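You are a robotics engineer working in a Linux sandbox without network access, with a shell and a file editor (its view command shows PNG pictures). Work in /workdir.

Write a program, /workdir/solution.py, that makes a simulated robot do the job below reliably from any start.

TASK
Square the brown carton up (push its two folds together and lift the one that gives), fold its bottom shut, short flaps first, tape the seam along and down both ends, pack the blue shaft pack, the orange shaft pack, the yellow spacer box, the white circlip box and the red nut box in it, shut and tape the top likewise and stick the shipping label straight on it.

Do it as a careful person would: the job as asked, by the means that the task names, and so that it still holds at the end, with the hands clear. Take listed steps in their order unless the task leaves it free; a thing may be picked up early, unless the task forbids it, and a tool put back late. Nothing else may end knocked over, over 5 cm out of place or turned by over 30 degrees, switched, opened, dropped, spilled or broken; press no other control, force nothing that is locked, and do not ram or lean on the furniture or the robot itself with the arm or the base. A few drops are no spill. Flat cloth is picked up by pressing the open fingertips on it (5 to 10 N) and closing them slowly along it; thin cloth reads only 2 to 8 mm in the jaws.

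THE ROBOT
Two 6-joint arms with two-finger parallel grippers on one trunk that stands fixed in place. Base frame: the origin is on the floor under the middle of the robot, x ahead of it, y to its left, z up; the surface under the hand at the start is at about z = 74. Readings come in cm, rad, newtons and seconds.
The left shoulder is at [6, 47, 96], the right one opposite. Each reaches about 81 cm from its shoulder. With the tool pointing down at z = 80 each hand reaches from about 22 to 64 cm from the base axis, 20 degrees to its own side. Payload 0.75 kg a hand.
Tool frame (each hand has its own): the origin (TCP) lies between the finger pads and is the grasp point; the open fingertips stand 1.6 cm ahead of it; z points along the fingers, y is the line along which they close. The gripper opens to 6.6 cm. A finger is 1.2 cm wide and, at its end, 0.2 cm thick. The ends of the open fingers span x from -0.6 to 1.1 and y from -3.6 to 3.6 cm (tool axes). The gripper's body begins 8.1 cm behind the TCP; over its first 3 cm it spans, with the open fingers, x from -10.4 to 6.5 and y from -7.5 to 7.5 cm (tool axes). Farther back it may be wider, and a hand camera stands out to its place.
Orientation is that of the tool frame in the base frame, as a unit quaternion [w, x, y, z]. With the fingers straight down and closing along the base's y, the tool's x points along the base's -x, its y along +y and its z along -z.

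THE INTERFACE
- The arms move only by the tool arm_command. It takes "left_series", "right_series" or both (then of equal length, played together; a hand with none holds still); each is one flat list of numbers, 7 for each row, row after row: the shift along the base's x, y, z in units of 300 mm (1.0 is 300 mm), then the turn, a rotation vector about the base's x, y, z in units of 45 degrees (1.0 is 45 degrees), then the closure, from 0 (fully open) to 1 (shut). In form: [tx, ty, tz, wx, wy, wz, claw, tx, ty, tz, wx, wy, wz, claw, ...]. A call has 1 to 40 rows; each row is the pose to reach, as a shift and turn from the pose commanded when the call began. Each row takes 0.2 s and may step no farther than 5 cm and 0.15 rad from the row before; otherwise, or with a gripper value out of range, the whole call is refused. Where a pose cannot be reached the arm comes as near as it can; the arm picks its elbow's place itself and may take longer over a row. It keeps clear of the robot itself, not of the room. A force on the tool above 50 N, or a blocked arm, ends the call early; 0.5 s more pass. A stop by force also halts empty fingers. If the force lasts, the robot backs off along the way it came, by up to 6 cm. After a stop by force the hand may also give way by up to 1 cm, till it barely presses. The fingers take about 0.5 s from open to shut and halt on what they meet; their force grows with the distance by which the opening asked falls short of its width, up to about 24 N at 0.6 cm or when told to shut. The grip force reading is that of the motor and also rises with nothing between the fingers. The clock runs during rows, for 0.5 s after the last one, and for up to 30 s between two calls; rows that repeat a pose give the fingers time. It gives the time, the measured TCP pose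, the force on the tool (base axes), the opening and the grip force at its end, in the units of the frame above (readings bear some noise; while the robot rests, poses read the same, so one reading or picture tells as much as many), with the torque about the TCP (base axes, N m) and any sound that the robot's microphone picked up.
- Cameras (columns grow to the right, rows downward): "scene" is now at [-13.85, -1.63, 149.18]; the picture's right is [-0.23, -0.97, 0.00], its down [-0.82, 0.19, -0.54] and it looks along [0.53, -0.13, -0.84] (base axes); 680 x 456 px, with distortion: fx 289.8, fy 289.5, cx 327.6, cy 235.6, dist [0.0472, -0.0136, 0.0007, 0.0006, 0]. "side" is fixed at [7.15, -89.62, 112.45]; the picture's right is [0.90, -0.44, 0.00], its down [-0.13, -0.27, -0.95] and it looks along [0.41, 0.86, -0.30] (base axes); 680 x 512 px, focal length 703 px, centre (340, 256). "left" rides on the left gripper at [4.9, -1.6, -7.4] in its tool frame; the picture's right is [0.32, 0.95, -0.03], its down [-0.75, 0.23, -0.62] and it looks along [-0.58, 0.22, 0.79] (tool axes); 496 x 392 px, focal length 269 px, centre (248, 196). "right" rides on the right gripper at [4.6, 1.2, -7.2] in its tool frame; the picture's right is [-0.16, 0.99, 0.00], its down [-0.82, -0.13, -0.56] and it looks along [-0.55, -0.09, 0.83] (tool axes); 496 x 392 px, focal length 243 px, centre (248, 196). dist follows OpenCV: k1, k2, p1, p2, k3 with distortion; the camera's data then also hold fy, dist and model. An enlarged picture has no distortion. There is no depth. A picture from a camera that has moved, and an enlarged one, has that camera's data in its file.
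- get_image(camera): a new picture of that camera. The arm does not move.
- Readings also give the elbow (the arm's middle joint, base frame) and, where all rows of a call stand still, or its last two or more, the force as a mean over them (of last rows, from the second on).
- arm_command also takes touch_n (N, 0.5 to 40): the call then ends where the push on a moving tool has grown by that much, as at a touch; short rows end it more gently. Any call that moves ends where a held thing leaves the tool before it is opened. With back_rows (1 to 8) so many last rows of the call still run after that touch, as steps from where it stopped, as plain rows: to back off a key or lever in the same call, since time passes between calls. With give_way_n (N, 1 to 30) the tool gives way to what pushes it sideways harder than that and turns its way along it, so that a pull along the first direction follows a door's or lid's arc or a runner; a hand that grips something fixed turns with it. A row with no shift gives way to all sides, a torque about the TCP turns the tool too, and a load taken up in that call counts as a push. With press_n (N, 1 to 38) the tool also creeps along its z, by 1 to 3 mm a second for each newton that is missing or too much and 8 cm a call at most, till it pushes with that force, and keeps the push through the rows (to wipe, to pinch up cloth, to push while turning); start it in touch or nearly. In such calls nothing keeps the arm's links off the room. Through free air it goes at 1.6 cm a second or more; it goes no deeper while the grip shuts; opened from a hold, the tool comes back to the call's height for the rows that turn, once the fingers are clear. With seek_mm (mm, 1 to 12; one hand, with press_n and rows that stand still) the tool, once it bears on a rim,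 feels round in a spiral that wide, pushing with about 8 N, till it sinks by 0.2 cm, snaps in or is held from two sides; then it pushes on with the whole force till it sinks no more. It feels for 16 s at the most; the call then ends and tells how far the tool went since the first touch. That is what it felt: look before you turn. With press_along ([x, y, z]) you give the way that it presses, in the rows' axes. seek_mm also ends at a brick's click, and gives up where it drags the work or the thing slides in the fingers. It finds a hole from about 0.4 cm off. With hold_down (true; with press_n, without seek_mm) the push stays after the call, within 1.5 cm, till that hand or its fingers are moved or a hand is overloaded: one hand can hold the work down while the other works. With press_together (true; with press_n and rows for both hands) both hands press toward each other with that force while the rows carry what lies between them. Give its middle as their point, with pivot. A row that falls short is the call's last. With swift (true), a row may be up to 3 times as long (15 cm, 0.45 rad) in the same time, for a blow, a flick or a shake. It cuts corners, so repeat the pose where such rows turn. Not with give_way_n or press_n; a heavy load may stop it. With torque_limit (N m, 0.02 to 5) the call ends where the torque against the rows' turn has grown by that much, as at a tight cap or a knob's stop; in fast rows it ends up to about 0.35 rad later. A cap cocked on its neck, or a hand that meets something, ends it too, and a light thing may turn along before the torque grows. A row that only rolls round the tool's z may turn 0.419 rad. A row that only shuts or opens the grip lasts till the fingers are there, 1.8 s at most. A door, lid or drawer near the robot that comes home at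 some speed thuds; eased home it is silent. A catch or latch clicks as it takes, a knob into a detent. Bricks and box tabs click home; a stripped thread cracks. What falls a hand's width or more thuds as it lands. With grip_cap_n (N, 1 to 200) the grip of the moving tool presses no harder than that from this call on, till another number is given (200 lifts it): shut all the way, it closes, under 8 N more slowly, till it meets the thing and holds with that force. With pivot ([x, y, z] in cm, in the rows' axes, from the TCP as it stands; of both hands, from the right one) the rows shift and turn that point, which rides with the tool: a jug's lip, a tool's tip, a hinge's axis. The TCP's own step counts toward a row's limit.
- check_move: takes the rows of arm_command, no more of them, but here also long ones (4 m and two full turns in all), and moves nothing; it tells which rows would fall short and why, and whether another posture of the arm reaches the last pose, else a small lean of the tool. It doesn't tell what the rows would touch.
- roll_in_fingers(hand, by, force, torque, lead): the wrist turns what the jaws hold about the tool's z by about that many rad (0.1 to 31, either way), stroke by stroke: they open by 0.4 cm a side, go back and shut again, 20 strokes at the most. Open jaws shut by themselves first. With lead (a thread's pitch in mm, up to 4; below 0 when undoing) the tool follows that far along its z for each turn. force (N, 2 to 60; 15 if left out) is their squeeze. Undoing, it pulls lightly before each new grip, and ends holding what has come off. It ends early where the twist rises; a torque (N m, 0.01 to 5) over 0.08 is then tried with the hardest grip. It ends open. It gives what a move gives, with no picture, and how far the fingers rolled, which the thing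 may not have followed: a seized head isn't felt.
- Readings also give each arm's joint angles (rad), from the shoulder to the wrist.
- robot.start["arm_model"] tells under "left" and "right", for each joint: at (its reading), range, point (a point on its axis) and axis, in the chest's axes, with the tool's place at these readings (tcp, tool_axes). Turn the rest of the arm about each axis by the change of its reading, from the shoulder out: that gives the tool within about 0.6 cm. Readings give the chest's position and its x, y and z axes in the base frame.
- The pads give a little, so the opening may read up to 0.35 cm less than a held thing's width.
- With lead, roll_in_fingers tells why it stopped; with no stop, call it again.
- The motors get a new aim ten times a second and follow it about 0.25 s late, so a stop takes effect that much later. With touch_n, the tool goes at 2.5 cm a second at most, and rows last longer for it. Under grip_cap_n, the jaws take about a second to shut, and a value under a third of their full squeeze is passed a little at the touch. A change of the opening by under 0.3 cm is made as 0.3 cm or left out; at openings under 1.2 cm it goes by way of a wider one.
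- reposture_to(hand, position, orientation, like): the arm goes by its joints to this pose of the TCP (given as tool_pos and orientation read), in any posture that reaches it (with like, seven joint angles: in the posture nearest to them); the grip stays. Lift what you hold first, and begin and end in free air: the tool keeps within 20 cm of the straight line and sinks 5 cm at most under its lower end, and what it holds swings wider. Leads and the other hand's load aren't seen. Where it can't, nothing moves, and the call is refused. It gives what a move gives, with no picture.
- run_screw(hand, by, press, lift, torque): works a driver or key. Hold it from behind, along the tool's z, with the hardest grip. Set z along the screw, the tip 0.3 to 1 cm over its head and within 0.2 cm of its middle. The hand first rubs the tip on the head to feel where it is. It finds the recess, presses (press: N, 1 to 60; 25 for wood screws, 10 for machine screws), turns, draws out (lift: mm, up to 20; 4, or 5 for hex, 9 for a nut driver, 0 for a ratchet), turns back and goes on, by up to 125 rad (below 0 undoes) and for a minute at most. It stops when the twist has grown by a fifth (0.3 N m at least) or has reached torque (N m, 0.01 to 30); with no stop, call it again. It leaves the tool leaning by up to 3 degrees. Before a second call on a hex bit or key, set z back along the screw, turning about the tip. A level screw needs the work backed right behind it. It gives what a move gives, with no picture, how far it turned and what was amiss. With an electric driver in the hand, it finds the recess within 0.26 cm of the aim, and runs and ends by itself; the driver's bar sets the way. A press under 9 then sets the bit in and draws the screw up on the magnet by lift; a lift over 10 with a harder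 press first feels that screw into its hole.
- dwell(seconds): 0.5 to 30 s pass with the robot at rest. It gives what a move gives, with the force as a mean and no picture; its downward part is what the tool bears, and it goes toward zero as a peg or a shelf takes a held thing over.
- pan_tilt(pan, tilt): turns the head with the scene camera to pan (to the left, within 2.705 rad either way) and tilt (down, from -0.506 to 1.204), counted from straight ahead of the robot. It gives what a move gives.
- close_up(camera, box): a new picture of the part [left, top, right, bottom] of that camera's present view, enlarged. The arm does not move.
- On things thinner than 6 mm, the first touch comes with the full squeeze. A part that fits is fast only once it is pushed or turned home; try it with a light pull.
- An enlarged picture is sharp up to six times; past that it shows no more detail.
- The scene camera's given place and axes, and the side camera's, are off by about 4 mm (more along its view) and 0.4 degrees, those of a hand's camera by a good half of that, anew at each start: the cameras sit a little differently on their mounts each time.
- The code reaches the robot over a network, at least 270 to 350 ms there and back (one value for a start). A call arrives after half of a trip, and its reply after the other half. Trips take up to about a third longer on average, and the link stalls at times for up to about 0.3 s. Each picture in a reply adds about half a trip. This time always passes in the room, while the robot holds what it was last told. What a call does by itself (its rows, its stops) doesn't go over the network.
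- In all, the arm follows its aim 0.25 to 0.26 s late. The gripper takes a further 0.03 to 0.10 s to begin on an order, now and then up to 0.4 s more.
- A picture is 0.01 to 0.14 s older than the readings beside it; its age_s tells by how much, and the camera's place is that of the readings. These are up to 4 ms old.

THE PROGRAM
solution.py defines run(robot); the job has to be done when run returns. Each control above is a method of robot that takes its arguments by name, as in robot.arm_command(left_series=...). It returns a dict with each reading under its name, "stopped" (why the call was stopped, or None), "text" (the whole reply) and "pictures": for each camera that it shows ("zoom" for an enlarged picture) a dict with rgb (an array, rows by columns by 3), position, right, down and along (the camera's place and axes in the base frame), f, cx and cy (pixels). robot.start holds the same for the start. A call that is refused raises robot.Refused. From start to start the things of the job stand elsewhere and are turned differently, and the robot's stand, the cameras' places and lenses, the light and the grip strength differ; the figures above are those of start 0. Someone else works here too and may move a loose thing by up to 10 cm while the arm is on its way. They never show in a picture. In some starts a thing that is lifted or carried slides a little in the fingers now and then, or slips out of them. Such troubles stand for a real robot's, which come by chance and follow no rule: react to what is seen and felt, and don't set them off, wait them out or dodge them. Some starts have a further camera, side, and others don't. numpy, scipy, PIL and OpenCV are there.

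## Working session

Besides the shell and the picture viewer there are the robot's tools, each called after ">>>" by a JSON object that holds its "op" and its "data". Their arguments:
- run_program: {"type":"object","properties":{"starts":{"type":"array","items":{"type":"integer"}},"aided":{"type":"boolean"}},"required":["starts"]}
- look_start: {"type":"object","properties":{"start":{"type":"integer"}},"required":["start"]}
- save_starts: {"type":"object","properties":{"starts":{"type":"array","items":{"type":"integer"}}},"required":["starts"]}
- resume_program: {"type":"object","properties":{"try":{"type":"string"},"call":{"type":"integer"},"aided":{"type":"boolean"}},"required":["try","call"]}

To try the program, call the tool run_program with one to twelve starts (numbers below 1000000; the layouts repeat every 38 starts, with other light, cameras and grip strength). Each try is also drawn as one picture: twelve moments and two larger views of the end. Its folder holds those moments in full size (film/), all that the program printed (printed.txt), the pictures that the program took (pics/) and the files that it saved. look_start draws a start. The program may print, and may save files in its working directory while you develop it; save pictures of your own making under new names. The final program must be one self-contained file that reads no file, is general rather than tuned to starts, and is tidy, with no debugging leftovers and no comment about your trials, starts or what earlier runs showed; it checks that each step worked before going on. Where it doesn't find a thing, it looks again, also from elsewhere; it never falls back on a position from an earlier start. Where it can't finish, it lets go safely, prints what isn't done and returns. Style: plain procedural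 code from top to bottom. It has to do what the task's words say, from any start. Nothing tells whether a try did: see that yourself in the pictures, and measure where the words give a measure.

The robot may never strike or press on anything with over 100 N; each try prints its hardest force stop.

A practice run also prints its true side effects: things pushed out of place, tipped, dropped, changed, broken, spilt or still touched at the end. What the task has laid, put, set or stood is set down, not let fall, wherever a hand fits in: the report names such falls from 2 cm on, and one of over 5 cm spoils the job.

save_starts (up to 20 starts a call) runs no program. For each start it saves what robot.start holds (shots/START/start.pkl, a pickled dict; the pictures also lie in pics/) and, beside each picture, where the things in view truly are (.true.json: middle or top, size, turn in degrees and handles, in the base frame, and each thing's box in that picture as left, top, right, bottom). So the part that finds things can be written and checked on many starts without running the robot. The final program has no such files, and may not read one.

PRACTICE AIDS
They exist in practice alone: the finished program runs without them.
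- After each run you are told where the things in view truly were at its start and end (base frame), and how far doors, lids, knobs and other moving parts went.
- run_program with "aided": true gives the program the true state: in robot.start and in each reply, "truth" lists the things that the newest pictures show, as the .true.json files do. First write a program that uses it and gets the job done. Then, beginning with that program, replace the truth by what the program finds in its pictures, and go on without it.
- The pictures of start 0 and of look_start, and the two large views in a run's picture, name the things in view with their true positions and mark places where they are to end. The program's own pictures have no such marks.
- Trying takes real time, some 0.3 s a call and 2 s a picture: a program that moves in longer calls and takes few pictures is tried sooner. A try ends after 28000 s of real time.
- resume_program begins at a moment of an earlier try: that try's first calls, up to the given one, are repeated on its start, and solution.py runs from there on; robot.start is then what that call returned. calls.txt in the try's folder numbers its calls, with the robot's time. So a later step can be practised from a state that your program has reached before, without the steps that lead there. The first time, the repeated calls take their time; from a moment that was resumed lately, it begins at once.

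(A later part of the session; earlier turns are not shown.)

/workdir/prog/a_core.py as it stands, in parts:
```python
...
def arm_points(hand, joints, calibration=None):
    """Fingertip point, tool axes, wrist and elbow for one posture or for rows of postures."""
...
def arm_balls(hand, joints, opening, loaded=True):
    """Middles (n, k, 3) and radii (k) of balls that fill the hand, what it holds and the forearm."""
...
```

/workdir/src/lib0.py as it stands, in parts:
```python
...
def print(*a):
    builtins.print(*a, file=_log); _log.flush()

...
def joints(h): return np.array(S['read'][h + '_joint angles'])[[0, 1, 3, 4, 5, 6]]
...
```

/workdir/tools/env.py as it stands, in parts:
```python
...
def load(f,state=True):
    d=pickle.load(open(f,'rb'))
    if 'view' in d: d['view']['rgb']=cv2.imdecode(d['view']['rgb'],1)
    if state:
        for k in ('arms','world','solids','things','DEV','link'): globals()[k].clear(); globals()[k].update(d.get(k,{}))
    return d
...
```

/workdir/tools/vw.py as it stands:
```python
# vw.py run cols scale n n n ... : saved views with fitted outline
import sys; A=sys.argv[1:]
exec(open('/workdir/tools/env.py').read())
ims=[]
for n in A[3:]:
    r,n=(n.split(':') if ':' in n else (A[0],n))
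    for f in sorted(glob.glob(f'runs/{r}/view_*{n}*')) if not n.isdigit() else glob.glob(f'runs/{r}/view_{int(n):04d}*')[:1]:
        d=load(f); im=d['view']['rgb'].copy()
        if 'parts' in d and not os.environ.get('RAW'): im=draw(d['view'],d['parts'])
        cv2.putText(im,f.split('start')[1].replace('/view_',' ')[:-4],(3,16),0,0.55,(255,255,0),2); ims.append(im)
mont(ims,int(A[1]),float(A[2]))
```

```bash
cd /workdir; cat prog/j_tape.py prog/k_flip.py prog/dev.py exp/go.py
```

```text
# ------------------------------------------------------------------ taping

# The roller's way over the carton, as rows of u, height and the gun's slant. It is set on at each second row.
UP_RIGHT_END = [(17.5, 0.4, -22), (14.7, 0.4, -22), (14.7, 5.2, -22), (14.7, 7.0, -18)]
ALONG_TOP = [(13.2, 7.0, -15), (13.0, 6.15, -15), (0, 6.15, -15)]
TO_LEFT_EDGE = [(-7, 6.15, 0), (-12.5, 6.15, 45), (-15.6, 6.15, 53)]
DOWN_LEFT_END = [(-15.6, 4.8, 56), (-14.7, 4.6, 57), (-14.7, 0.4, 63)]
CUT_OFF = [(-15.4, 0.4, 35), (-20, 1, 35), (-19, 12, 20)]
TAB_HEIGHTS = (3.8, 1.4)   # where the tape has to show on the ends


def gun_on_carton(along_seam, height, slant):
    """The gun's middle and axes with its roller in the plane of the seam."""
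    middle, axes, _ = things[CARTON]
    gun_axes = axes @ turn(Y, 90 - slant) @ turn(X, 90)
    return middle + axes @ [along_seam, 0, height] - gun_axes @ GUN_ROLLER, gun_axes


def taping_route(rows):
    return [holding_at("right", gun_on_carton(*row)) for row in rows]


def route_to_gun(slant, swivel):
    return [in_frame(things[GUN], GUN_GRIP + up * Z, turn(Z, swivel) @ tool(lean(X, slant), x=X), 5.5) for up in (10, 3, 0)]


def gun_grip_choice():
    return most_room("right", itertools.product((33, 27, 21, 15), (0, 8, -8)), route_to_gun, (GUN, "table", "left"))


def beside_seam(up):
    """The pose in which one pad of the left hand holds the carton down at its far edge, out of the gun's way."""
    fingers = tool(lean(heading(-35), 58), x=-Z) @ turn(Z, -40)
    return on_carton([-4, 6.8, CARTON_HALF[2] + 0.3 + up] + FULL_OPENING / 2 * fingers[:, 1], fingers, FULL_OPENING)


def roll_on(rows, push):
    """Sets the roller on, takes it to be touching where the arm stops short, and rolls on from there."""
    move(step=0.8, swing=4, right=taping_route(rows[:1]))
    for _ in range(2):
        move(step=0.6, swing=4, hold=2, push={"left": -22 * Z - 0.7 * push * FLAT, "right": push},
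             left=[pose_sent("left")], right=taping_route(rows[1:2]))
        middle, axes = carried_frame("right")
        beyond = (middle + axes @ GUN_ROLLER - on_carton([rows[1][0], 0, rows[1][1]], axes, 0)[0]) @ unit(push)
        note_grip("right", GUN, (middle - beyond * unit(push), axes))
        dev_gun("on %.2f" % beyond)  # dev
        if beyond < 0.5:
            break
    move(step=0.6, swing=4, right=taping_route(rows[1:]))
    dev_gun("rolled")  # dev


def run_tape(force):
    """Rolls the tape up the right end, along the seam and down the left end, and cuts it."""
    move(swing=4, left=[astride_seam(-0.1, 5, 0, 17)])
    exert(left=-22 * Z)
    travel("right", taping_route([(19, 9, -22)] + UP_RIGHT_END + ALONG_TOP + TO_LEFT_EDGE))
    see_in_hand("right")
    _, u, _ = see_shut()
    dev_gun("seen")  # dev
    link["sounds"] = ""  # dev
    move(right=taping_route(UP_RIGHT_END[:1]))
    roll_on(UP_RIGHT_END, -force * u)
    roll_on(ALONG_TOP, -force * Z)
    exert(left=0 * Z)
    move(left=[astride_seam(4, 5, 0, 35)])
    travel("left", [beside_seam(up) for up in (4, 0)])
    move(step=1, left=[beside_seam(0)])
    exert(left=-22 * Z)
    see_in_hand("right")
    _, u, _ = see_shut()
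    roll_on(TO_LEFT_EDGE, -force * Z)
    roll_on(DOWN_LEFT_END, force * u)
    move(step=0.6, swing=3, right=taping_route(CUT_OFF[:1]))
    move(step=1, push={"left": -22 * Z, "right": 0 * Z}, left=[pose_sent("left")], right=taping_route(CUT_OFF[1:2]))
    move(right=taping_route(CUT_OFF[2:]))
    exert(left=0 * Z)
    move(left=[beside_seam(4)])
    park("left")


def tape_shows(view, spots):
    """For each spot (u, height) in the plane of the seam, whether it is more strongly coloured than the board beside it."""
    middle, axes, _ = things[CARTON]
    logs = colour_logs(view, 2.0)
    points = np.array([[[way, side, height] for side in (-1.2, 1.2, -4.2, 4.2)] for way, height in spots])
    pixels = project(view, middle + points @ axes.T)[0].astype(np.float32)
    strengths = cv2.remap(logs[..., 0] - logs[..., 2], pixels, None, cv2.INTER_LINEAR, borderMode=cv2.BORDER_REPLICATE)
    dev_view("tape", view, pixels=pixels); note("tape", strengths[:, :2].mean(1) / strengths[:, 2:].max(1))  # dev
    return strengths[:, :2].mean(1) > 1.35 * strengths[:, 2:].max(1)


def tape_on_top_and_left_end():
    spots = [(way, CARTON_HALF[2]) for way in range(12, -13, -3)] + [(-CARTON_HALF[0], height) for height in TAB_HEIGHTS]
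    return tape_shows(look_closely(corners_of(*things[CARTON]), 3), spots)


def tape_on_right_end():
    """The scene camera cannot see this end; the right hand's can."""
    def route(back, up, slant):
        return [on_carton([END + back, 0, up], tool(lean(-X, slant), x=-Z), FULL_OPENING)]

    travel("right", route(*roomiest("right", itertools.product((6, 9), (7, 10), (25, 15, 35)), route)))
    return tape_shows(look("right"), [(CARTON_HALF[0], height) for height in TAB_HEIGHTS])


def seal():
    """Shuts the carton and tapes it; again, and harder, as long as the tape shows a gap."""
    for force in (7, 9, 11):
        fold_shut()
        find(GUN)
        grip = gun_grip_choice()[1]
        take("right", GUN, lambda: route_to_gun(*grip))
        run_tape(force)
        put_down("right", things[GUN])
        park("right")
        if held_shut() and tape_on_top_and_left_end().all() and tape_on_right_end().all():
            return
        park("right")
    raise Trouble("the tape does not lie all along the seam and down both ends")
# ------------------------------------------------------------------ turning the carton over

def on_end_wall(hand, frame, height, twist, tilt, out=0.0, up=0.0):
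    """The pose in which both pads of a hand bear on the end wall on its side."""
    half_turn = turn(Z, 180 * (hand == "left"))
    tip = [CARTON_HALF[0] + 0.6 * abs(cos_sin(tilt)[1]) + out, 0, height]
    return in_frame((frame[0] + up * Z, frame[1] @ half_turn), tip, turn(X, twist) @ tool(lean(-X, 90 - tilt), x=Z), FULL_OPENING)


def squeezing_route(hand, goal, way, twist, tilt):
    """Poses that come at an end wall, carry the carton to the goal and leave it. With a way of 1 or -1 they roll it over."""
    middle, axes, _ = things[CARTON]
    start, height = np.array([*middle[:2], yaw_of(axes[:, 0])]), -1.5 if way else 2.5
    poses = [on_end_wall(hand, (middle, axes), height, twist, tilt, out, up) for out, up in ((2.5, 6), (2, 0), (0, 0))]
    for t, lift in [(t, 2.5 if way else 0.8) for t in np.linspace(0, 1, 19)] + [(1, 0)]:
        (place, level), (c, s) = standing_frame(*(start + t * (goal - start))), cos_sin(180 * t * abs(way))
        rolled = level @ turn(X, 180 * t * way)
        above_mat = (place[2] - world["table"] - MAT + height) * c if c > 0 else (height - CARTON_HALF[2]) * c
        frame = place * FLAT + (world["table"] + MAT + min(above_mat + lift + 20 * s, 21)) * Z - height * rolled[:, 2], rolled
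        poses.append(on_end_wall(hand, frame, height, twist, tilt * c))
    return poses + [on_end_wall(hand, frame, height, twist, tilt * c, out, up) for out, up in ((2.5, 0.3), (3, 7))]


def carry_by_ends(goal, way=0):
    """Takes the standing carton between both hands and stands it at the goal; with a way of 1 or -1, the other way up."""
    grips = sorted(itertools.product(range(-180, 180, 10), (17, -17)), key=lambda grip: -grip[1] * cos_sin(grip[0])[0])

    def route_of(hand):
        return squeezing_route(hand, goal, way, *roomiest(hand, grips, lambda *grip: squeezing_route(hand, goal, way, *grip), AT_WORK))

    def squeeze(yaw):
        return {hand: 18 * SIDE[hand] * heading(yaw) for hand in HANDS}

    routes = come_to_carton(lambda: {hand: route_of(hand) for hand in HANDS})
    along(routes, 1, 2)
    along(routes, 2, 3, step=0.5)
    exert(**squeeze(yaw_of(things[CARTON][1][:, 0])))
    show("squeeze")  # dev
    along(routes, 3, 4, step=0.6)
    along(routes, 4, -3, step=1.5, swing=5, push=squeeze(goal[2]))
    show("carried"); look("scene"); angles()  # dev
    along(routes, -3, -2, step=0.4, hold=1)
    exert(left=0 * Z, right=0 * Z)
    along(routes, -2, None, step=1.2)
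    if way:
        world.update({"lower flaps": SHUT, "upper flaps": OPEN})
    note_standing(goal)
    see_standing()


# ---- dev only
import pickle, base64, json, builtins, time, traceback, zlib
np.set_printoptions(precision=2, suppress=True, linewidth=220)
DEV = {'n': 0, 'truth': {}, 'clock': 0}
_log = open('log.txt', 'w'); _jl = open('joints.txt', 'w')
def _f(a):
    if isinstance(a, (float, np.floating)): return f'{a:.2f}'
    if isinstance(a, dict): return '{' + ' '.join(f'{k}:{_f(v)}' for k, v in a.items()) + '}'
    if isinstance(a, (list, tuple)): return '(' + ' '.join(_f(v) for v in a) + ')'
    return str(a)
def note(*a): builtins.print(DEV['n'], *map(_f, a), file=_log, flush=True)
def dev_reply(control, r):
    DEV['n'] += 1; DEV['clock'] = r.get('clock', DEV['clock'])
    link['sounds'] = link.get('sounds', '') + ' '.join(re.findall(r'heard.*', r['text']))
    for t in r.get('truth') or []: DEV['truth'][t['name']] = dict(t, n=DEV['n'])
    if control not in ('get_image', 'close_up', 'pan_tilt'):
        extra = [l[:170] for l in r['text'].split('\n') if l and not l.startswith(('clock', 'left_', 'right_', 'chest', 'head', 'left joints', 'right joints', 'stops so far'))]
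        if extra: note('!', extra)
def dev_moved(hand, row, stop, options):
    builtins.print(json.dumps([DEV['n'], hand, list(row), list(joints_now(hand)), list(reading(hand, 'wrist_force')), bool(stop), bool(arms[hand]['exact']), bool(arms[hand]['holds'])]), file=_jl, flush=True)
    if np.abs(joints_now(hand) - row[6:12]).max() > 0.3 and not stop: note('OFF POSTURE', hand, joints_now(hand), row[6:12])
def dev_unreachable(hand, cut):
    o = postures_for(hand, cut[0], cut[1]); m = joint_margin(o); k = m.max(1).argmin()
    note('UNREACHABLE', hand, 'now', arms[hand]['joints'], 'worst', k, len(o), cut[0][k], o[k, 0], o[k, 1], 'first', o[0, 0], 'last', o[-1, 0])
def dev_state(): return dict(arms=arms, world=world, solids=solids, things=things, DEV=DEV, link={k: v for k, v in link.items() if k != 'robot'})
def ckpt(name=''):
    pickle.dump(dev_state(), open(f"state_{DEV['n']}.pkl", 'wb')); note('CKPT', name, 't', DEV['clock'], 'cpu', time.process_time())
def dev_resume(robot):
    s = pickle.loads(zlib.decompress(base64.b64decode(STATE)))
    for k, v in s.items(): globals()[k].update(v)
    link['robot'] = robot
    for h in HANDS:
        if 'weight' not in arms[h]: let_go_of_load(h)
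        arms[h]['strength'] = 126.0 if arms[h].get('strength', 117) == 117 else arms[h]['strength']
    world.setdefault('packed', {}); world.setdefault('corner angle', 2.0)
    if 'mat' not in world: note_table(np.array([42.1, -8.5, world['table']]), turn(Z, -94.6))
    globals()['wake_up'] = lambda robot: None
    if not things:
        old = dict(solids); solids.clear()
        for n, b in old.items():
            if n != 'feeder': note_place(n, b)
def dev_view(tag, view, **more):
    v = dict(view); v['rgb'] = cv2.imencode('.png', view['rgb'])[1]
    pickle.dump(dict(tag=tag, view={k: x for k, x in v.items() if k == 'rgb' or np.size(x) < 50}, **dev_state(), **more), open(f"view_{DEV['n']:04d}_{tag}.pkl", 'wb'))
def show(tag='', hands=HANDS):
    for h in hands:
        p, R = pose_now(h); pc, Rc, _ = pose_sent(h)
        note(tag, h[0], 'p', p, 'dp', p - pc, 'dR', np.degrees(vector_of(R @ Rc.T)).round(1), 'F', reading(h, 'wrist_force'), 'w', reading(h, 'width'))
def angles(tag=''):
    T = DEV['truth']; c = T.get('brown carton')
    if c: note(tag, 'carton', c['centre'], c['yaw'], c['tilt'], '' if c['n'] == DEV['n'] else '(old)', {k[13:].replace(' flap', '').replace('bottom', 'B').replace('top', 'T').replace(' ', ''): str(t['now']) for k, t in sorted(T.items()) if 'now' in t and t['n'] == DEV['n'] and min(abs(t['now']), abs(t['now'] - 90)) > 1.5})
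def dev_main(robot, job):
    try:
        if STATE: dev_resume(robot)
        for t in robot.start.get('truth') or []: DEV['truth'][t['name']] = dict(t, n=DEV['n'])
        job(robot)
    except Exception as e:
        note('CRASH', type(e).__name__, str(e)[:250], [f'{f.name}:{f.lineno}' for f in traceback.extract_tb(e.__traceback__)][1:])
        if 'Rb' in str(type(robot)): raise
    ckpt('end')
def dev_spotted(name, view, fit):
    t = DEV['truth'].get(name.replace('white ship', 'ship')); m, ax, half = things[name]; e = ''
    if t and t['n'] == DEV['n']:
        c = np.array(t['centre']) + (8 * heading(t['yaw']) + 0.3 * Z if name == CARTON else 0); d = m - c
        e = ('err', d - DEV.get('gauge', 0), round((yaw_of(ax[:, 0]) - t['yaw'] + 45) % 90 - 45, 1))
        if name == CARTON and world['table felt'] and 'gauge' not in DEV: DEV['gauge'] = d
    if world['table felt']: note('spotted', name, view['camera'], fit[0], fit[1], m, round(yaw_of(ax[:, 0]), 1), *e)
def dev_gun(tag):
    look_closely(corners_of(*things[CARTON]), 25); g = DEV['truth'].get(GUN); snd = (link['sounds'].count('rip'), 'snap' * link['sounds'].count('snap'))
    M, B, _ = things[CARTON]; p, R = pose_now('right'); pc, Rc, _ = pose_sent('right'); w = arms['right']['working point']; c = DEV['truth'][CARTON]
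    c = np.array(c['centre']) + DEV['gauge'] + 8.2 * heading(c['yaw'] + 90); r = ''
    if g and g['n'] == DEV['n']:
        C = np.array(g['centre']); d = unit(np.array(g['handles'][0]) - C); m, ax = carried_frame('right')
        z = unit(ax[:, 2] - d * (ax[:, 2] @ d)); a = -turn(z, -10.4) @ d; r = (C + 14.5 * a - 5.15 * np.cross(z, a) + DEV['gauge'] - M) @ B
    note(tag, 'true', r, 'model', (p + R @ w - M) @ B, 'sent', (pc + Rc @ w - M) @ B, 'w', reading('right', 'width'), 'carton', (c - M) @ B, *snd)
def dev_off(name, block):
    t = DEV['truth'].get(name.replace('white ship', 'ship'))
    return ('off', (block[0] - t['centre'] - DEV['gauge']) @ block[1]) if t and t['n'] == DEV['n'] else ''
def dev_inside(hand):
    dev_view('inside', look(hand)); M, B, _ = things[CARTON]
    note('inside', [(n.split()[0], (t['centre'] + DEV['gauge'] - M) @ B, t['yaw'], t.get('tilt')) for n in PACKS + BOXES + ('shipping label',) for t in [DEV['truth'].get(n)] if t and t['n'] == DEV['n'] and length(t['centre'] - M) < 16])
def dev_steps(steps): return steps[len(steps) - DEV.get('left', len(steps)):]
def dev_trouble(e):
    note('TROUBLE', str(e)[:250], [f'{f.name}:{f.lineno}' for f in traceback.extract_tb(e.__traceback__)][1:]); ckpt('trouble')
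    DEV['troubles'] = DEV.get('troubles', 0) + 1
    if 'Rb' in str(type(link['robot'])) or DEV['troubles'] > DEV.get('allow', 7): raise e
    dev_view('trouble', look_closely(np.array([45, 0, 78]), 32))
def dev_label(tag):
    p = pose_now('left')[0] if tag != 'stuck' else things[CARTON][0]
    dev_view('label', look_closely(p, 14)); t = DEV['truth'].get('shipping label'); M, B, _ = things[CARTON]
    if t and t['n'] == DEV['n']: note('label', tag, (t['centre'] + DEV['gauge'] - M) @ B, t['yaw'], t['tilt'], t['foot_top_z'] - M[2], 'carton', yaw_of(B[:, 0]))
def job(robot):
    DEV['allow']=DEV.get('troubles',0)+3
    whole(robot)
```

```bash
cd /workdir; ls runs* -d 2>/dev/null; ls | head -40; cat tools/s.sh tools/l.sh; D=$(ls -d */088_start3 2>/dev/null); echo $D; ls $D | head -30; grep -n "!" $D/log.txt | head -5 | cut -c1-400
```

```text
runs
exp
pics
prog
runs
shots
solution.py
src
start0
tools
v
#!/bin/bash
# s.sh RUN : one-line stage summary and troubles
cd /workdir; for R in $(ls -d runs/$1_* | sort -V); do echo "== ${R#runs/} $(grep -E 'CKPT [a-zD]' $R/log.txt | grep -vE 'CKPT (trouble|end)' | tail -1 | cut -c1-70)"; grep -E "TROUBLE|CRASH|RECOVERY|OFF POST|thud|${G:-zzzz}" $R/log.txt | cut -c1-${W:-190}; done
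#!/bin/bash
# l.sh [n dirs] [grep -v pattern]: logs of the last run(s)
cd /workdir; for R in $(ls -dt runs/* | head -${1:-1} | sort); do echo "== $R"; grep -Ev "${2:-^$}" $R/log.txt | cut -c1-${W:-260}; tail -3 $R/printed.txt; done
runs/088_start3
calls.txt
film
film.png
joints.txt
log.txt
pics
printed.txt
solution.py
state_135.pkl
state_154.pkl
state_186.pkl
state_191.pkl
state_207.pkl
state_223.pkl
state_242.pkl
view_0010_spot_browncarton.pkl
view_0011_spot_whitelabel.pkl
view_0012_spot_redgun.pkl
view_0013_spot_bluepack.pkl
view_0014_spot_orangepack.pkl
view_0015_spot_yellowbox.pkl
view_0016_spot_redbox.pkl
view_0017_spot_whitebox.pkl
view_0022_tipsleft.pkl
view_0026_tipsleft.pkl
view_0030_tipsleft.pkl
view_0034_tipsleft.pkl
view_0038_tipsleft.pkl
view_0042_tipsleft.pkl
view_0046_tipsleft.pkl
48:191 ! (right hand out of reach, approached as far as the arm can: row 3 (row 3: the arm can't take that pose from this posture; short by 0.5 cm and 0.035 rad))
53:207 ! (right hand out of reach, approached as far as the arm can: row 17 (row 17: the arm can't take that pose from this posture; short by 0.6 cm and 0.035 rad))
58:223 ! (right hand out of reach, approached as far as the arm can: row 18 (row 18: the arm can't take that pose from this posture; short by 2.8 cm and 0.122 rad))
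63:242 ! (right hand out of reach, approached as far as the arm can: row 4 (row 4: the arm can't take that pose from this posture; short by 2.3 cm and 0.105 rad))
```

```bash
cd /workdir; sed -n 40,52p runs/088_start3/log.txt | cut -c1-250; python3 - <<'E'
import json, numpy as np
np.set_printoptions(precision=2,suppress=True,linewidth=200)
for l in open('runs/088_start3/joints.txt'):
    r=json.loads(l)
    if 186<=r[0]<=192 or r[0] in (207,223,242): print(r[0],r[1],np.array(r[2][:6]),np.array(r[2][6:12]),np.array(r[3]),r[5:])
E
echo; grep -n "!" runs/088_start12/log.txt | cut -c1-300 | head; python3 - <<'E'
import json, numpy as np
np.set_printoptions(precision=2,suppress=True,linewidth=200)
for l in open('runs/088_start12/joints.txt'):
    r=json.loads(l)
    if 329<=r[0]<=339 or 268<=r[0]<=285: print(r[0],r[1],np.array(r[2][:6]),np.array(r[2][6:12]),np.array(r[3]),r[5:])
E
```

```text
170  carton (44.20 -9.80 75.30) -91.00 0  {backwall:81.9 rightwall:98.1}
173 over carton (44.50 -10.10 75.30) -84.00 0  {backwall:45.0 rightwall:135.0}
173 over r p [ 42.32 -11.65  86.57] dp [0.01 0.1  0.29] dR [ 0.5 -0.3 -0.1] F [-6.6 -6.3  7.8] w 6.56
186 carton fit [ 42.68   2.76 -84.19  91.5   -0.35] 0.87 0.87
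186  carton (43.90 -10.80 75.30) -84.00 0  {}
186 CKPT standing it on its top t 387.20 cpu 47.15
186 roomiest left 1.62 (25 10)
186 roomiest right 1.93 (31 10)
191 ! (right hand out of reach, approached as far as the arm can: row 3 (row 3: the arm can't take that pose from this posture; short by 0.5 cm and 0.035 rad))
191 TROUBLE a pose was out of reach (<lambda>:2286 carry_by_flaps:1409 come_to_carton:1364 travel:526 travel_to_posture:511 follow:365)
191 CKPT trouble t 422.20 cpu 47.77
205 roomiest left 1.62 (25 10)
205 roomiest right 1.93 (31 10)
187 left [ 1.54  0.54  1.77 -1.37  1.15  2.22] [ 1.53  0.55  1.79 -1.36  1.14  2.22] [ 1.54  0.55  1.79 -1.35  1.15  2.22] [False, True, False]
188 right [ 1.63 -0.97  2.16 -0.86 -0.52 -0.02] [ 1.63 -0.96  2.15 -0.85 -0.51 -0.02] [ 1.62 -0.96  2.15 -0.87 -0.51 -0.  ] [False, True, False]
189 right [ 2.71 -1.13  2.48 -1.52 -1.46  0.31] [ 2.72 -1.14  2.48 -1.52 -1.47  0.3 ] [ 2.72 -1.14  2.48 -1.52 -1.47  0.3 ] [False, True, False]
190 right [ 1.75 -0.52  2.65 -1.82 -0.14  1.71] [ 1.75 -0.52  2.65 -1.82 -0.15  1.7 ] [ 1.75 -0.52  2.65 -1.81 -0.14  1.69] [False, True, False]
191 right [ 1.09 -0.1   2.76 -2.03  0.76  2.66] [ 1.1  -0.1   2.76 -2.02  0.75  2.65] [ 1.65 -0.45  2.67 -1.91 -0.01  1.9 ] [True, True, False]
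207 right [ 1.63 -0.97  2.16 -0.86 -0.52 -0.02] [ 1.63 -0.96  2.15 -0.85 -0.51 -0.02] [ 1.09 -0.83  2.03 -0.57  0.01 -0.06] [True, True, False]
223 right [ 1.63 -0.97  2.16 -0.86 -0.52 -0.02] [ 1.63 -0.96  2.15 -0.85 -0.51 -0.02] [ 1.15 -0.84  2.03 -0.91  0.01  0.25] [True, True, False]
242 right [ 1.09 -0.1   2.76 -2.03  0.76  2.66] [ 1.1  -0.1   2.76 -2.02  0.75  2.65] [ 1.62 -0.45  2.67 -1.63 -0.01  1.64] [True, True, False]

119:296 ! (heard: rip)
121:299 ! (heard: rip)
123:301 ! (heard: rip, rip, rip)
128:310 ! (heard: rip, rip)
129:311 ! (heard: rip)
131:313 ! (heard: rip)
136:323 ! (heard: snap)
137:333 ! (right hand out of reach, approached as far as the arm can: row 3 (row 3: the arm would meet the robot's body; short by 0.9 cm and 0.0 rad))
140:338 ! (right hand out of reach, approached as far as the arm can: row 1 (row 1: the arm would meet the robot's body; short by 0.7 cm and 0.0 rad))
142:343 ! (right hand out of reach, approached as far as the arm can: row 1 (row 1: the arm would meet the robot's body; short by 1.0 cm and 0.0 rad))
269 right [ 0.19  0.49  1.51  0.9   1.72 -0.82] [ 0.19  0.53  1.53  0.9   1.72 -0.82] [ 0.2   0.53  1.52  0.9   1.72 -0.82] [False, True, False]
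270 right [ 0.05  0.66  1.25  0.85  1.9  -0.8 ] [ 0.05  0.66  1.27  0.85  1.9  -0.8 ] [ 0.05  0.66  1.27  0.84  1.9  -0.81] [False, True, False]
272 left [ 1.27  0.4   1.61 -0.68  0.43  0.78] [ 1.26  0.4   1.61 -0.67  0.44  0.77] [ 1.27  0.38  1.59 -0.69  0.43  0.77] [False, True, False]
273 left [ 1.27  0.43  1.62 -0.67  0.44  0.78] [ 1.26  0.4   1.61 -0.67  0.44  0.77] [ 1.27  0.41  1.6  -0.68  0.43  0.78] [False, True, False]
274 right [-0.25 -0.52  1.75 -0.01  1.29  0.  ] [-0.25 -0.5   1.75  0.    1.3   0.  ] [-0.24 -0.5   1.76 -0.01  1.29  0.01] [False, True, False]
277 right [ 0.44 -0.06  2.53 -0.81  0.84 -0.97] [ 0.43 -0.06  2.52 -0.8   0.85 -0.96] [ 0.43 -0.07  2.52 -0.81  0.85 -0.97] [False, True, False]
279 right [ 0.44  0.2   2.59 -1.12  0.64 -0.57] [ 0.44  0.2   2.59 -1.12  0.64 -0.58] [ 0.44  0.2   2.59 -1.12  0.64 -0.57] [False, True, False]
280 right [ 0.45  0.34  2.57 -1.29  0.59 -0.37] [ 0.44  0.34  2.58 -1.28  0.59 -0.37] [ 0.44  0.34  2.57 -1.28  0.59 -0.39] [False, True, False]
281 right [ 0.45  0.34  2.57 -1.29  0.59 -0.37] [ 0.44  0.34  2.58 -1.28  0.59 -0.37] [ 0.44  0.34  2.57 -1.3   0.59 -0.38] [False, True, False]
282 right [ 0.44  0.22  2.59 -1.17  0.63 -0.51] [ 0.44  0.25  2.59 -1.17  0.62 -0.51] [ 0.45  0.25  2.59 -1.17  0.62 -0.52] [False, True, True]
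283 right [ 0.44 -0.12  2.53 -0.82  0.84 -0.98] [ 0.44 -0.09  2.55 -0.82  0.83 -0.98] [ 0.45 -0.09  2.55 -0.81  0.83 -0.99] [False, True, True]
284 left [ 1.21  0.69  0.97 -0.15  1.21  0.29] [ 1.21  0.67  0.98 -0.16  1.2   0.29] [ 1.21  0.67  0.98 -0.16  1.2   0.28] [False, True, False]
285 left [ 1.21  0.71  0.98 -0.15  1.21  0.29] [ 1.21  0.67  0.98 -0.16  1.2   0.29] [ 1.21  0.67  0.97 -0.16  1.2   0.28] [False, True, False]
329 right [ 0.58  0.3   2.7  -1.53  0.8  -0.17] [ 0.58  0.3   2.71 -1.52  0.8  -0.18] [ 0.58  0.3   2.71 -1.52  0.79 -0.18] [False, True, True]
330 right [ 0.58  0.47  2.68 -1.66  0.8   0.03] [ 0.58  0.47  2.69 -1.65  0.8   0.02] [ 0.58  0.47  2.69 -1.66  0.79  0.03] [False, True, True]
331 right [ 0.58  0.47  2.68 -1.66  0.8   0.02] [ 0.58  0.47  2.69 -1.65  0.8   0.02] [ 0.58  0.47  2.69 -1.66  0.79  0.03] [False, True, False]
332 right [ 0.58  0.47  2.68 -1.66  0.8   0.02] [ 0.58  0.47  2.69 -1.65  0.8   0.02] [ 0.58  0.47  2.69 -1.67  0.79  0.03] [False, True, False]
333 right [ 0.74  0.09  2.72 -1.22  0.87 -0.41] [ 0.73  0.11  2.72 -1.22  0.86 -0.4 ] [ 0.64  0.34  2.71 -1.49  0.8  -0.13] [True, True, False]
335 left [-0.25 -0.52  1.75 -0.01  1.3   0.  ] [-0.25 -0.5   1.75  0.    1.3   0.  ] [-0.24 -0.5   1.75 -0.01  1.3   0.01] [False, True, False]
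335 right [ 0.64  0.33  2.71 -1.5   0.8  -0.13] [ 0.64  0.34  2.71 -1.49  0.8  -0.13] [ 0.64  0.34  2.71 -1.49  0.8  -0.14] [False, False, False]
336 right [ 0.64  0.33  2.71 -1.5   0.8  -0.13] [ 0.63  0.34  2.71 -1.49  0.8  -0.13] [ 0.64  0.34  2.71 -1.49  0.8  -0.14] [False, False, False]
337 right [ 0.64  0.33  2.71 -1.5   0.8  -0.13] [ 0.63  0.34  2.71 -1.49  0.8  -0.13] [ 0.64  0.34  2.71 -1.49  0.8  -0.14] [False, False, False]
338 right [ 0.63  0.04  2.72 -1.25  0.86 -0.49] [ 0.63  0.06  2.72 -1.26  0.85 -0.49] [ 0.64  0.33  2.71 -1.48  0.8  -0.15] [True, False, False]
339 left [-0.25 -0.52  1.75 -0.01  1.3   0.  ] [-0.25 -0.5   1.75  0.    1.3   0.  ] [-0.24 -0.5   1.75 -0.01  1.3   0.01] [False, True, False]
```

```bash
cd /workdir; cat tools/env.py | head -40; cat > /tmp/t.py <<'E'
exec(open('/workdir/tools/env.py').read())
load('088_start12',333)
for q in ([0.58,0.47,2.68,-1.66,0.8,0.02],[0.64,0.34,2.71,-1.49,0.8,-0.13],[0.74,0.09,2.72,-1.22,0.87,-0.41],[0.63,0.04,2.72,-1.25,0.86,-0.49],[0.58,0.3,2.7,-1.53,0.8,-0.17]):
    q=np.array(q); P,r=arm_balls('right',q[None],6.6); P=P[0]; x,y,z=P.T
    plat=np.hypot(np.maximum(x-18,0),np.maximum(z-83.5,0))-r
    tur=np.hypot(np.maximum(np.hypot(x-6,np.abs(y)-47)-8.7,0),np.maximum(z-98,0))-r
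    t,R,w,e=arm_points('right',q)
    print(t,w,e,'plat',plat.min(),plat.argmin(),P[plat.argmin()],'tur',tur.min(),tur.argmin(),P[tur.argmin()])
E
python3 /tmp/t.py; ls exp | tr '\n' ' '; sed -n 1,60p runs/050*/log.txt | cut -c1-200 | head -30
```

```text
# exec this: program namespace for offline work
import os,sys,glob
os.makedirs('/tmp/dry',exist_ok=True); os.chdir('/tmp/dry')
for _p in sorted(glob.glob('/workdir/prog/[a-z]_*.py'))+['/workdir/prog/dev.py']: exec(compile(open(_p).read(),_p,'exec'))
os.chdir('/workdir'); STATE=''
def note(*a): print(*map(_f,a))
def dev_view(*a,**k): pass
def load(f,state=True):
    d=pickle.load(open(f,'rb'))
    if 'view' in d: d['view']['rgb']=cv2.imdecode(d['view']['rgb'],1)
    if state:
        for k in ('arms','world','solids','things','DEV','link'): globals()[k].clear(); globals()[k].update(d.get(k,{}))
    return d
def mont(ims,cols,scale=1,out='/workdir/v/a.png'):
    ims=[cv2.resize(i,None,fx=scale,fy=scale,interpolation=cv2.INTER_AREA if scale<1 else cv2.INTER_LINEAR) for i in ims]; h=max(i.shape[0] for i in ims); w=max(i.shape[1] for i in ims)
    M=np.zeros((h*((len(ims)-1)//cols+1),w*cols,3),np.uint8)
    for k,i in enumerate(ims): M[k//cols*h:k//cols*h+i.shape[0],k%cols*w:k%cols*w+i.shape[1]]=i if i.ndim==3 else i[...,None]
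    cv2.imwrite(out,M[...,::-1])
def draw(view,parts,col=(0,255,0),im=None):
    im=view['rgb'].copy() if im is None else im
    cv2.drawContours(im,cv2.findContours(silhouette(view,parts),cv2.RETR_LIST,cv2.CHAIN_APPROX_NONE)[0],-1,col,1); return im
all.py e1.py e10.py e11.py e12.py e13.py e14.py e15.py e16.py e17.py e18.py e19.py e2.py e20.py e21.py e22.py e23.py e24.py e25.py e26.py e27.py e28.py e29.py e3.py e30.py e31.py e32.py e33.py e34.py e35.py e36.py e37.py e38.py e39.py e4.py e40.py e41.py e42.py e43.py e44.py e45.py e46.py e47.py e48.py e49.py e5.py e50.py e6.py e7.py e8.py e9.py f1.py f10.py f11.py f12.py f13.py f2.py f3.py f4.py f5.py f6.py f7.py f8.py f9.py go.py t1.py left hand would fall short: row 7, 8, 9, 10, 11, 12, 13, 14, 15, 16, 17, 18, 19, 20, 21, 22, 23, 24, 25, 26, 27, 28, 29, 30, 31, 32, 33, 34, 35, 36, 37, 38 (row 7: joint 6 at its end (1 is at the shou
every row is in reach
left hand would fall short: row 30, 31, 32, 33, 34, 35, 36, 37, 38 (row 30: the arm would meet the robot's body; short by 0.8 cm and 0.0 rad; no clear posture reaches the last pose from here)
right hand would fall short: row 1, 2, 3, 4, 5, 6, 7, 8, 9, 10, 11, 12, 13, 14, 15, 16, 17, 18, 19, 20, 21, 22, 23, 24, 25, 26, 27, 28, 29, 30, 31, 32, 33, 34, 35, 36, 37, 38 (row 1: joint 6 at its en
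left hand would fall short: row 1, 2, 3, 4, 5, 6, 7, 8, 9, 10, 11, 12, 13, 14, 15, 16, 17, 18, 19, 20, 21, 22, 23, 24, 25, 26, 27, 28, 29, 30, 31, 32, 33, 34, 35, 36, 37, 38 (row 1: joint 6 at its end
every row is in reachTraceback (most recent call last):
  File "/tmp/t.py", line 2, in <module>
    load('088_start12',333)
    ~~~~^^^^^^^^^^^^^^^^^^^
  File "<string>", line 9, in load
FileNotFoundError: [Errno 2] No such file or directory: '088_start12'
```

```bash
cd /workdir; sed -i "s#load('088_start12',333)#load('runs/088_start12/state_333.pkl')#" /tmp/t.py; python3 /tmp/t.py; ls runs/050*/; grep -l check_move exp/*.py; grep -h "robot's body" runs/*/log.txt | wc -l; grep -c "robot's body" runs/*/log.txt | grep -v ':0'
```

```text
[ 31.03 -49.49  75.31] [ 21.41 -36.97  90.01] [ 21.64 -36.78 120.01] plat 0.1684768960504286 18 [ 21.17 -36.92  77.69] tur 4.346842794440812 11 [ 20.35 -45.83  81.39]
[ 29.96 -48.84  77.64] [ 20.54 -36.22  92.38] [ 18.36 -37.8  122.26] plat -0.7993333235539453 18 [ 20.2  -36.2   80.06] tur 3.4424807596734097 11 [ 19.36 -45.09  83.79]
[ 29.28 -47.12  82.25] [ 19.4  -34.77  96.93] [ 12.19 -41.29 125.31] plat -1.2993974081158313 18 [ 19.29 -34.65  84.6 ] tur 2.917251058337681 11 [ 18.51 -43.58  88.24]
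[ 30.15 -49.    83.18] [ 20.62 -36.38  97.85] [ 11.59 -42.89 125.71] plat 0.19405619783508188 18 [ 20.47 -36.29  85.52] tur 3.5595968049449076 11 [ 19.49 -45.2   89.19]
[ 31.34 -49.34  78.53] [ 21.53 -36.89  93.16] [ 18.   -39.15 122.86] plat 0.44074195604421007 18 [ 21.44 -36.79  80.83] tur 4.066805513744468 23 [ 20.75 -37.39  99.69]
calls.txt
film
film.png
joints.txt
log.txt
pics
printed.txt
probe.pkl
solution.py
exp/e1.py
exp/e41.py
9
runs/029_start20/log.txt:1
runs/049_start20/log.txt:1
runs/050_start20/log.txt:1
runs/088_start12/log.txt:6
```

```bash
cd /workdir; awk '$1>=284 && $1<=660' runs/088_start12/log.txt | grep -vE 'spotted|carton fit|trial|lifted|strength|grip red|heard' | cut -c1-170 | awk 'NR<=22 || NR>60' | head -120
```

```text
287 in hand red tape gun [-0.15 -0.1   0.    0.8  13.68 -1.02] 0.89 0.62 (off [-0.52 -0.26  0.17])
288  carton (30.60 -20.60 87.70) -49.00 90  {}
289 seen true [18.94  4.35  8.42] model [18.69  3.77  9.03] sent [18.69  4.09  9.36] w 2.2 carton [-0.05 -0.26  0.17] 0 
293 on 0.58 true [14.9   0.08 -0.62] model [14.7  -0.    0.38] sent [15.28  0.    0.41] w 2.2 carton [-0.05 -0.26  0.17] 0 
295 on 0.49 true [14.87  0.35 -0.73] model [14.7   0.05  0.51] sent [15.19  0.    0.41] w 2.24 carton [-0.05 -0.26  0.17] 0 
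297 rolled true [12.74  0.6   6.6 ] model [13.1   0.45  7.67] sent [14.7  0.   7. ] w 2.2 carton [-0.05 -0.26  0.17] 1 
300 on -0.49 true [10.69  0.09  6.21] model [12.34  0.2   6.15] sent [13.01 -0.    5.66] w 2.2 carton [-0.05 -0.26  0.17] 2 
302 rolled true [-1.78 -0.2   6.21] model [ 0.16 -0.17  6.02] sent [0.   0.   6.15] w 2.24 carton [-0.05 -0.26  0.17] 5 
308 in hand red tape gun [ 0.46 -0.19 -0.34  0.06 -0.38 -1.79] 0.82 0.57 (off [-0.15  0.79 -0.32])
309  carton (30.60 -20.60 87.70) -49.00 90  {}
312 on 0.81 true [-11.29  -0.83   6.38] model [-12.73  -0.11   6.15] sent [-12.5   -0.     6.96] w 2.27 carton [-0.07 -0.13  0.17] 8 
314 on 0.05 true [-11.13  -0.78   6.29] model [-12.6    0.2    6.15] sent [-12.5   0.    6.2] w 2.27 carton [-0.07 -0.13  0.17] 9 
316 rolled true [-16.31  -0.94   3.38] model [-16.3   -0.32   4.55] sent [-15.6    0.     6.15] w 2.2 carton [-0.07 -0.13  0.17] 9 
319 on 0.37 true [-14.88  -0.73   2.29] model [-14.7    0.09   4.23] sent [-15.07  -0.     4.6 ] w 2.24 carton [-0.07 -0.13  0.17] 9 
321 rolled true [-14.99  -1.94  -2.57] model [-14.21  -0.02   0.25] sent [-14.7   0.    0.4] w 2.34 carton [-0.07 -0.13  0.17] 9 
333 ! (right hand out of reach, approached as far as the arm can: row 3 (row 3: the arm would meet the robot's body; short by 0.9 cm and 0.0 rad))
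333 TROUBLE a pose was out of reach (seal:1754 put_down:1631 move:454 follow:365)
333 CKPT trouble t 709.30 cpu 59.34
338 ! (right hand out of reach, approached as far as the arm can: row 1 (row 1: the arm would meet the robot's body; short by 0.7 cm and 0.0 rad))
338 RECOVERY a pose was out of reach
343 ! (right hand out of reach, approached as far as the arm can: row 1 (row 1: the arm would meet the robot's body; short by 1.0 cm and 0.0 rad))
343 RECOVERY a pose was out of reach
457 rolled true [14.18  0.41  5.83] model [13.51  0.18  7.4 ] sent [14.7  0.   7. ] w 2.27 carton [-0.02  0.14  0.17] 1 
460 on -0.56 true [10.65  0.01  6.22] model [12.42  0.3   6.15] sent [13.   -0.01  5.59] w 2.24 carton [-0.02  0.14  0.17] 2 
462 rolled true [-1.9  -0.19  6.29] model [ 0.26 -0.1   5.99] sent [-0.    0.    6.15] w 2.24 carton [-0.02  0.14  0.17] 5 
468 in hand red tape gun [ 0.46 -0.15 -0.37 -0.06 -0.32 -1.64] 0.82 0.57 (off [-0.13  0.99 -0.39])
469  carton (30.90 -20.30 87.70) -49.00 90  {backT:2.4}
472 on 0.73 true [-11.43  -0.87   6.4 ] model [-12.87  -0.18   6.15] sent [-12.5   -0.01   6.88] w 2.27 carton [0.08 0.07 0.17] 8 
474 on 0.03 true [-11.36  -0.61   6.25] model [-12.64   0.11   6.15] sent [-12.5    0.     6.18] w 2.27 carton [0.08 0.07 0.17] 9 
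476 rolled true [-16.81  -1.     2.79] model [-16.25  -0.29   4.44] sent [-15.6   -0.     6.15] w 2.2 carton [0.08 0.07 0.17] 9 
479 on 0.53 true [-14.77  -0.68   2.41] model [-14.7    0.11   4.26] sent [-15.23  -0.     4.6 ] w 2.24 carton [0.08 0.07 0.17] 9 
481 on 0.58 true [-14.74  -1.01   1.97] model [-14.7   -0.05   4.54] sent [-15.28  -0.     4.61] w 2.31 carton [0.08 0.07 0.17] 9 
483 rolled true [-15.16  -2.98  -2.82] model [-14.42  -0.01   0.28] sent [-14.7   0.    0.4] w 2.34 carton [0.08 0.07 0.17] 10 
497  carton (30.90 -20.30 87.70) -49.00 90  {}
498 tape [1.88 1.92 1.89 1.94 1.93 1.95 1.95 1.97 2.03 2.15 1.52]
498 roomiest right 5.94 (6 7 25)
500 tape [1.01 1.  ]
502  carton (30.90 -20.30 87.70) -49.00 90  {}
504  carton (30.90 -20.30 87.70) -49.00 90  {}
506 held l p [29.38 -7.2  93.35] dp [-0.14 -0.23  0.21] dR [-0.6 -0.5 -0.7] F [-0.3 -0.1 17.3] w 5.0
507  carton (30.90 -20.30 87.70) -49.00 90  {}
510 not confirmed red tape gun right [-0.29 -0.02 -0.1  -0.63] 0.70 0.70
520 in hand red tape gun [-0.31 -0.08  0.07  0.84 13.5  -0.84] 0.88 0.62 (off [-0.44 -0.29  0.12])
521  carton (30.80 -20.20 87.80) -49.00 90  {}
522 seen true [19.04  4.47  8.49] model [18.82  4.16  9.05] sent [18.85  4.13  9.44] w 2.2 carton [-0.07  0.03  0.27] 10 snap
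526 on 1.00 true [14.94  0.05 -1.04] model [14.7  -0.12  0.35] sent [15.7   0.    0.42] w 2.24 carton [-0.01  0.11  0.17] 0 
528 on 0.67 true [14.9   0.23 -1.39] model [14.7  -0.1   0.42] sent [15.37  0.    0.41] w 2.31 carton [-0.01  0.11  0.17] 0 
530 rolled true [13.78 -0.73  6.04] model [13.11  0.41  7.61] sent [14.7  0.   7. ] w 2.31 carton [0.06 0.18 0.17] 0 
533 on -0.25 true [ 9.83 -2.58  6.45] model [12.27  0.03  6.15] sent [13.  -0.   5.9] w 2.2 carton [0.06 0.18 0.17] 0 
535 rolled true [-2.76 -4.69  6.69] model [ 0.37 -0.35  5.52] sent [-0.    0.    6.15] w 2.24 carton [-0.01  0.11  0.17] 0 
541 in hand red tape gun [  0.96  -0.35  -0.26   5.05 -12.28  -0.73] 0.77 0.57 (off [-0.33  1.27 -0.69])
542  carton (30.80 -20.30 87.70) -49.00 90  {backT:1.6}
545 on 1.88 true [-14.27  -7.64   5.71] model [-13.5   -0.64   6.15] sent [-12.58  -0.02   8.03] w 2.2 carton [-0.02  0.02  0.17] 0 
547 on 2.00 true [-14.73  -8.03   3.71] model [-13.8   -0.61   6.15] sent [-12.59  -0.02   8.14] w 2.2 carton [-0.02  0.02  0.17] 0 
549 rolled true [-16.77  -7.62   1.52] model [-16.22  -0.49   4.22] sent [-15.6   -0.     6.15] w 2.2 carton [-0.02  0.02  0.17] 0 
552 on 0.77 true [-14.79  -7.35   1.15] model [-14.7    0.23   4.43] sent [-15.47  -0.01   4.6 ] w 2.27 carton [-0.02  0.02  0.17] 0 
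554 on 0.89 true [-15.02  -8.18   0.66] model [-14.7    0.14   4.4 ] sent [-15.59  -0.01   4.61] w 2.31 carton [-0.02  0.02  0.17] 0 
556 rolled true [-15.33 -10.05  -3.79] model [-13.76   0.08   0.24] sent [-14.7  -0.    0.4] w 2.42 carton [-0.02  0.02  0.17] 0 
571  carton (30.90 -20.30 87.70) -49.00 90  {}
572 tape [1.88 1.89 1.9  1.93 1.95 1.97 1.97 1.96 2.01 2.17 1.53]
572 roomiest right 5.94 (6 7 25)
574 tape [1. 1.]
576  carton (30.90 -20.30 87.70) -49.00 90  {}
578  carton (30.90 -20.30 87.70) -49.00 90  {backT:1.6}
580 held l p [29.5  -7.17 93.28] dp [-0.03 -0.2   0.14] dR [-0.5 -0.5 -0.6] F [-0.3  2.4 16.4] w 4.97
581  carton (30.80 -20.40 87.70) -49.00 90  {}
584 not confirmed red tape gun right [-0.31  0.01 -0.12 -0.51] 0.68 0.68
594 in hand red tape gun [-0.09 -0.09  0.    0.63 13.91 -0.88] 0.88 0.61 (off [-0.46 -0.21  0.14])
595  carton (30.80 -20.30 87.70) -49.00 90  {}
596 seen true [18.95  4.58  8.45] model [18.83  4.15  8.93] sent [18.77  4.31  9.3 ] w 2.2 carton [-0.01 -0.04  0.17] 0 
600 on 1.43 true [14.88  0.02 -1.11] model [14.7  -0.04  0.48] sent [16.12  0.01  0.45] w 2.27 carton [-0.02  0.1   0.17] 0 
602 on 1.00 true [15.09  0.   -1.72] model [14.7   0.02  0.48] sent [15.7   0.01  0.43] w 2.38 carton [-0.02  0.1   0.17] 0 
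604 rolled true [14.85 -0.79  4.81] model [13.51  0.03  7.  ] sent [14.7  0.   7. ] w 2.52 carton [-0.02  0.1   0.17] 0 
607 on -0.36 true [14.15 -5.25  5.51] model [13.7  -0.29  6.15] sent [12.98 -0.01  5.79] w 2.27 carton [-0.02  0.1   0.17] 0 
609 rolled true [-2.61 -8.34  6.54] model [ 0.53 -0.65  5.16] sent [0.   0.   6.15] w 2.1 carton [-0.27 -0.49  0.17] 0 
615 in hand red tape gun [  2.96  -0.17   0.62  -0.39 -22.97  -1.54] 0.70 0.53 (off [ 0.48  2.27 -1.4 ])
616  carton (30.20 -20.30 87.70) -50.00 90  {}
619 on 2.52 true [-15.61  -4.29   3.08] model [-13.8   -0.57   6.15] sent [-12.66  -0.04   8.66] w 1.99 carton [-0.1  -0.01  0.17] 0 
621 on 2.72 true [-15.42  -4.38   0.44] model [-13.68  -0.74   6.15] sent [-12.65  -0.05   8.87] w 1.99 carton [-0.1  -0.01  0.17] 0 
623 rolled true [-17.5   -4.09  -2.79] model [-16.35  -0.59   3.3 ] sent [-15.6   -0.     6.15] w 1.99 carton [-0.1  -0.01  0.17] 0 
626 on 0.79 true [-15.    -3.85  -2.98] model [-14.7    0.04   4.02] sent [-15.49  -0.02   4.6 ] w 2.06 carton [-0.1  -0.01  0.17] 0 
628 on 1.05 true [-15.42  -6.32  -3.3 ] model [-14.7   -0.01   4.43] sent [-15.75  -0.03   4.61] w 2.2 carton [-0.1  -0.01  0.17] 0 
630 rolled true [-14.94  -6.67  -8.64] model [-14.02   0.02  -0.11] sent [-14.7  -0.    0.4] w 2.31 carton [0.1  0.09 0.17] 0 
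645  carton (62.60 -60.60 87.50) 30.00 90  {}
646  carton (62.60 -60.60 87.50) 30.00 90  {}
647  carton (62.60 -60.60 87.50) 30.00 90  {}
647 TROUBLE the carton is not as expected (seal:1756 held_shut:1355 see_standing:1341 fit_carton:1126)
647 CKPT trouble t 1379.80 cpu 98.64
658  carton (62.60 -60.60 87.50) 30.00 90  {}
659  carton (62.60 -60.60 87.50) 30.00 90  {}
660  carton (62.60 -60.60 87.50) 30.00 90  {}
660 TROUBLE the carton is not as expected (seal:1749 fold_shut:1507 held_shut:1355 see_standing:1341 fit_carton:1126)
660 CKPT trouble t 1407.30 cpu 111.99
660 CRASH Trouble the carton is not as expected (job:2408 run:2304 dev_trouble:2397 run:2300 seal:1749 fold_shut:1507 held_shut:1355 see_standing:1341 fit_carton:1126)
660 CKPT end t 1407.30 cpu 111.99
```

```bash
cd /workdir; awk '$1>=344 && $1<=457' runs/088_start12/log.txt | grep -E ' on |rolled|seen|TROUB' | cut -c1-150; ls runs/088_start12/view*tape* runs/088_start23/view*tape*; RAW=1 python3 tools/vw.py 088_start12 3 0.8 498 500 574 088_start23:$(ls runs/088_start23/view*tape* | sed -n 2p | sed 's/.*view_0*//;s/_.*//')  088_start23:$(ls runs/088_start23/view*tape* | sed -n 3p | sed 's/.*view_0*//;s/_.*//') 088_start23:$(ls runs/088_start23/view*tape* | sed -n 4p | sed 's/.*view_0*//;s/_.*//')
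```

```text
368 seen true [19.3   6.21  8.94] model [19.08  5.63  9.39] sent [19.07  5.93  9.83] w 2.2 carton [-0.06  0.02  0.17] 9 snap
372 on 0.63 true [15.08  0.12 -0.76] model [14.7  -0.05  0.43] sent [15.33  0.    0.41] w 2.2 carton [0.01 0.1  0.17] 0 
374 on 0.53 true [15.    0.24 -1.04] model [14.7  -0.01  0.46] sent [15.23  0.    0.41] w 2.24 carton [0.01 0.1  0.17] 0 
376 rolled true [14.28  0.61  5.67] model [13.5   0.29  7.38] sent [14.7  0.   7. ] w 2.27 carton [0.01 0.1  0.17] 0 
379 on -0.65 true [10.4  -0.19  6.27] model [12.18  0.24  6.15] sent [13.01 -0.01  5.5 ] w 2.2 carton [0.01 0.1  0.17] 2 
381 rolled true [-1.6  -0.29  6.14] model [ 0.26 -0.09  5.87] sent [-0.    0.    6.15] w 2.24 carton [0.01 0.1  0.17] 5 
391 on 0.80 true [-11.63  -1.05   6.2 ] model [-12.91  -0.17   6.15] sent [-12.51  -0.     6.95] w 2.31 carton [0.03 0.11 0.17] 8 
393 on 0.06 true [-11.13  -0.62   6.39] model [-12.55   0.13   6.15] sent [-12.5    0.     6.21] w 2.27 carton [0.03 0.11 0.17] 9 
395 rolled true [-16.7   -0.69   2.89] model [-16.29  -0.34   4.51] sent [-15.6   -0.     6.15] w 2.2 carton [0.03 0.11 0.17] 9 
398 on 0.58 true [-14.7   -0.96   2.28] model [-14.7   -0.02   4.39] sent [-15.28  -0.     4.61] w 2.24 carton [0.03 0.11 0.17] 9 
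400 on 0.51 true [-14.68  -0.82   1.9 ] model [-14.7    0.08   4.52] sent [-15.21  -0.     4.61] w 2.31 carton [0.03 0.11 0.17] 9 
402 rolled true [-15.15  -3.16  -3.18] model [-14.4   -0.03   0.11] sent [-14.7  -0.    0.4] w 2.34 carton [0.03 0.11 0.17] 9 
414 TROUBLE a pose was out of reach (seal:1754 put_down:1631 move:454 follow:365)
449 seen true [19.06  4.18  8.76] model [18.82  3.86  9.39] sent [18.81  4.23  9.44] w 2.2 carton [0.06 0.07 0.17] 9 snap
453 on 0.67 true [14.97  0.04 -0.8 ] model [14.7  -0.09  0.34] sent [15.37  0.    0.41] w 2.2 carton [-0.02  0.14  0.17] 0 
455 on 0.49 true [14.98 -0.04 -1.08] model [14.7  -0.17  0.39] sent [15.19  0.    0.41] w 2.24 carton [-0.02  0.14  0.17] 0 
457 rolled true [14.18  0.41  5.83] model [13.51  0.18  7.4 ] sent [14.7  0.   7. ] w 2.27 carton [-0.02  0.14  0.17] 1 
runs/088_start12/view_0498_tape.pkl
runs/088_start12/view_0500_tape.pkl
runs/088_start12/view_0572_tape.pkl
runs/088_start12/view_0574_tape.pkl
runs/088_start23/view_0341_tape.pkl
runs/088_start23/view_0343_tape.pkl
runs/088_start23/view_0620_tape.pkl
runs/088_start23/view_0622_tape.pkl
```

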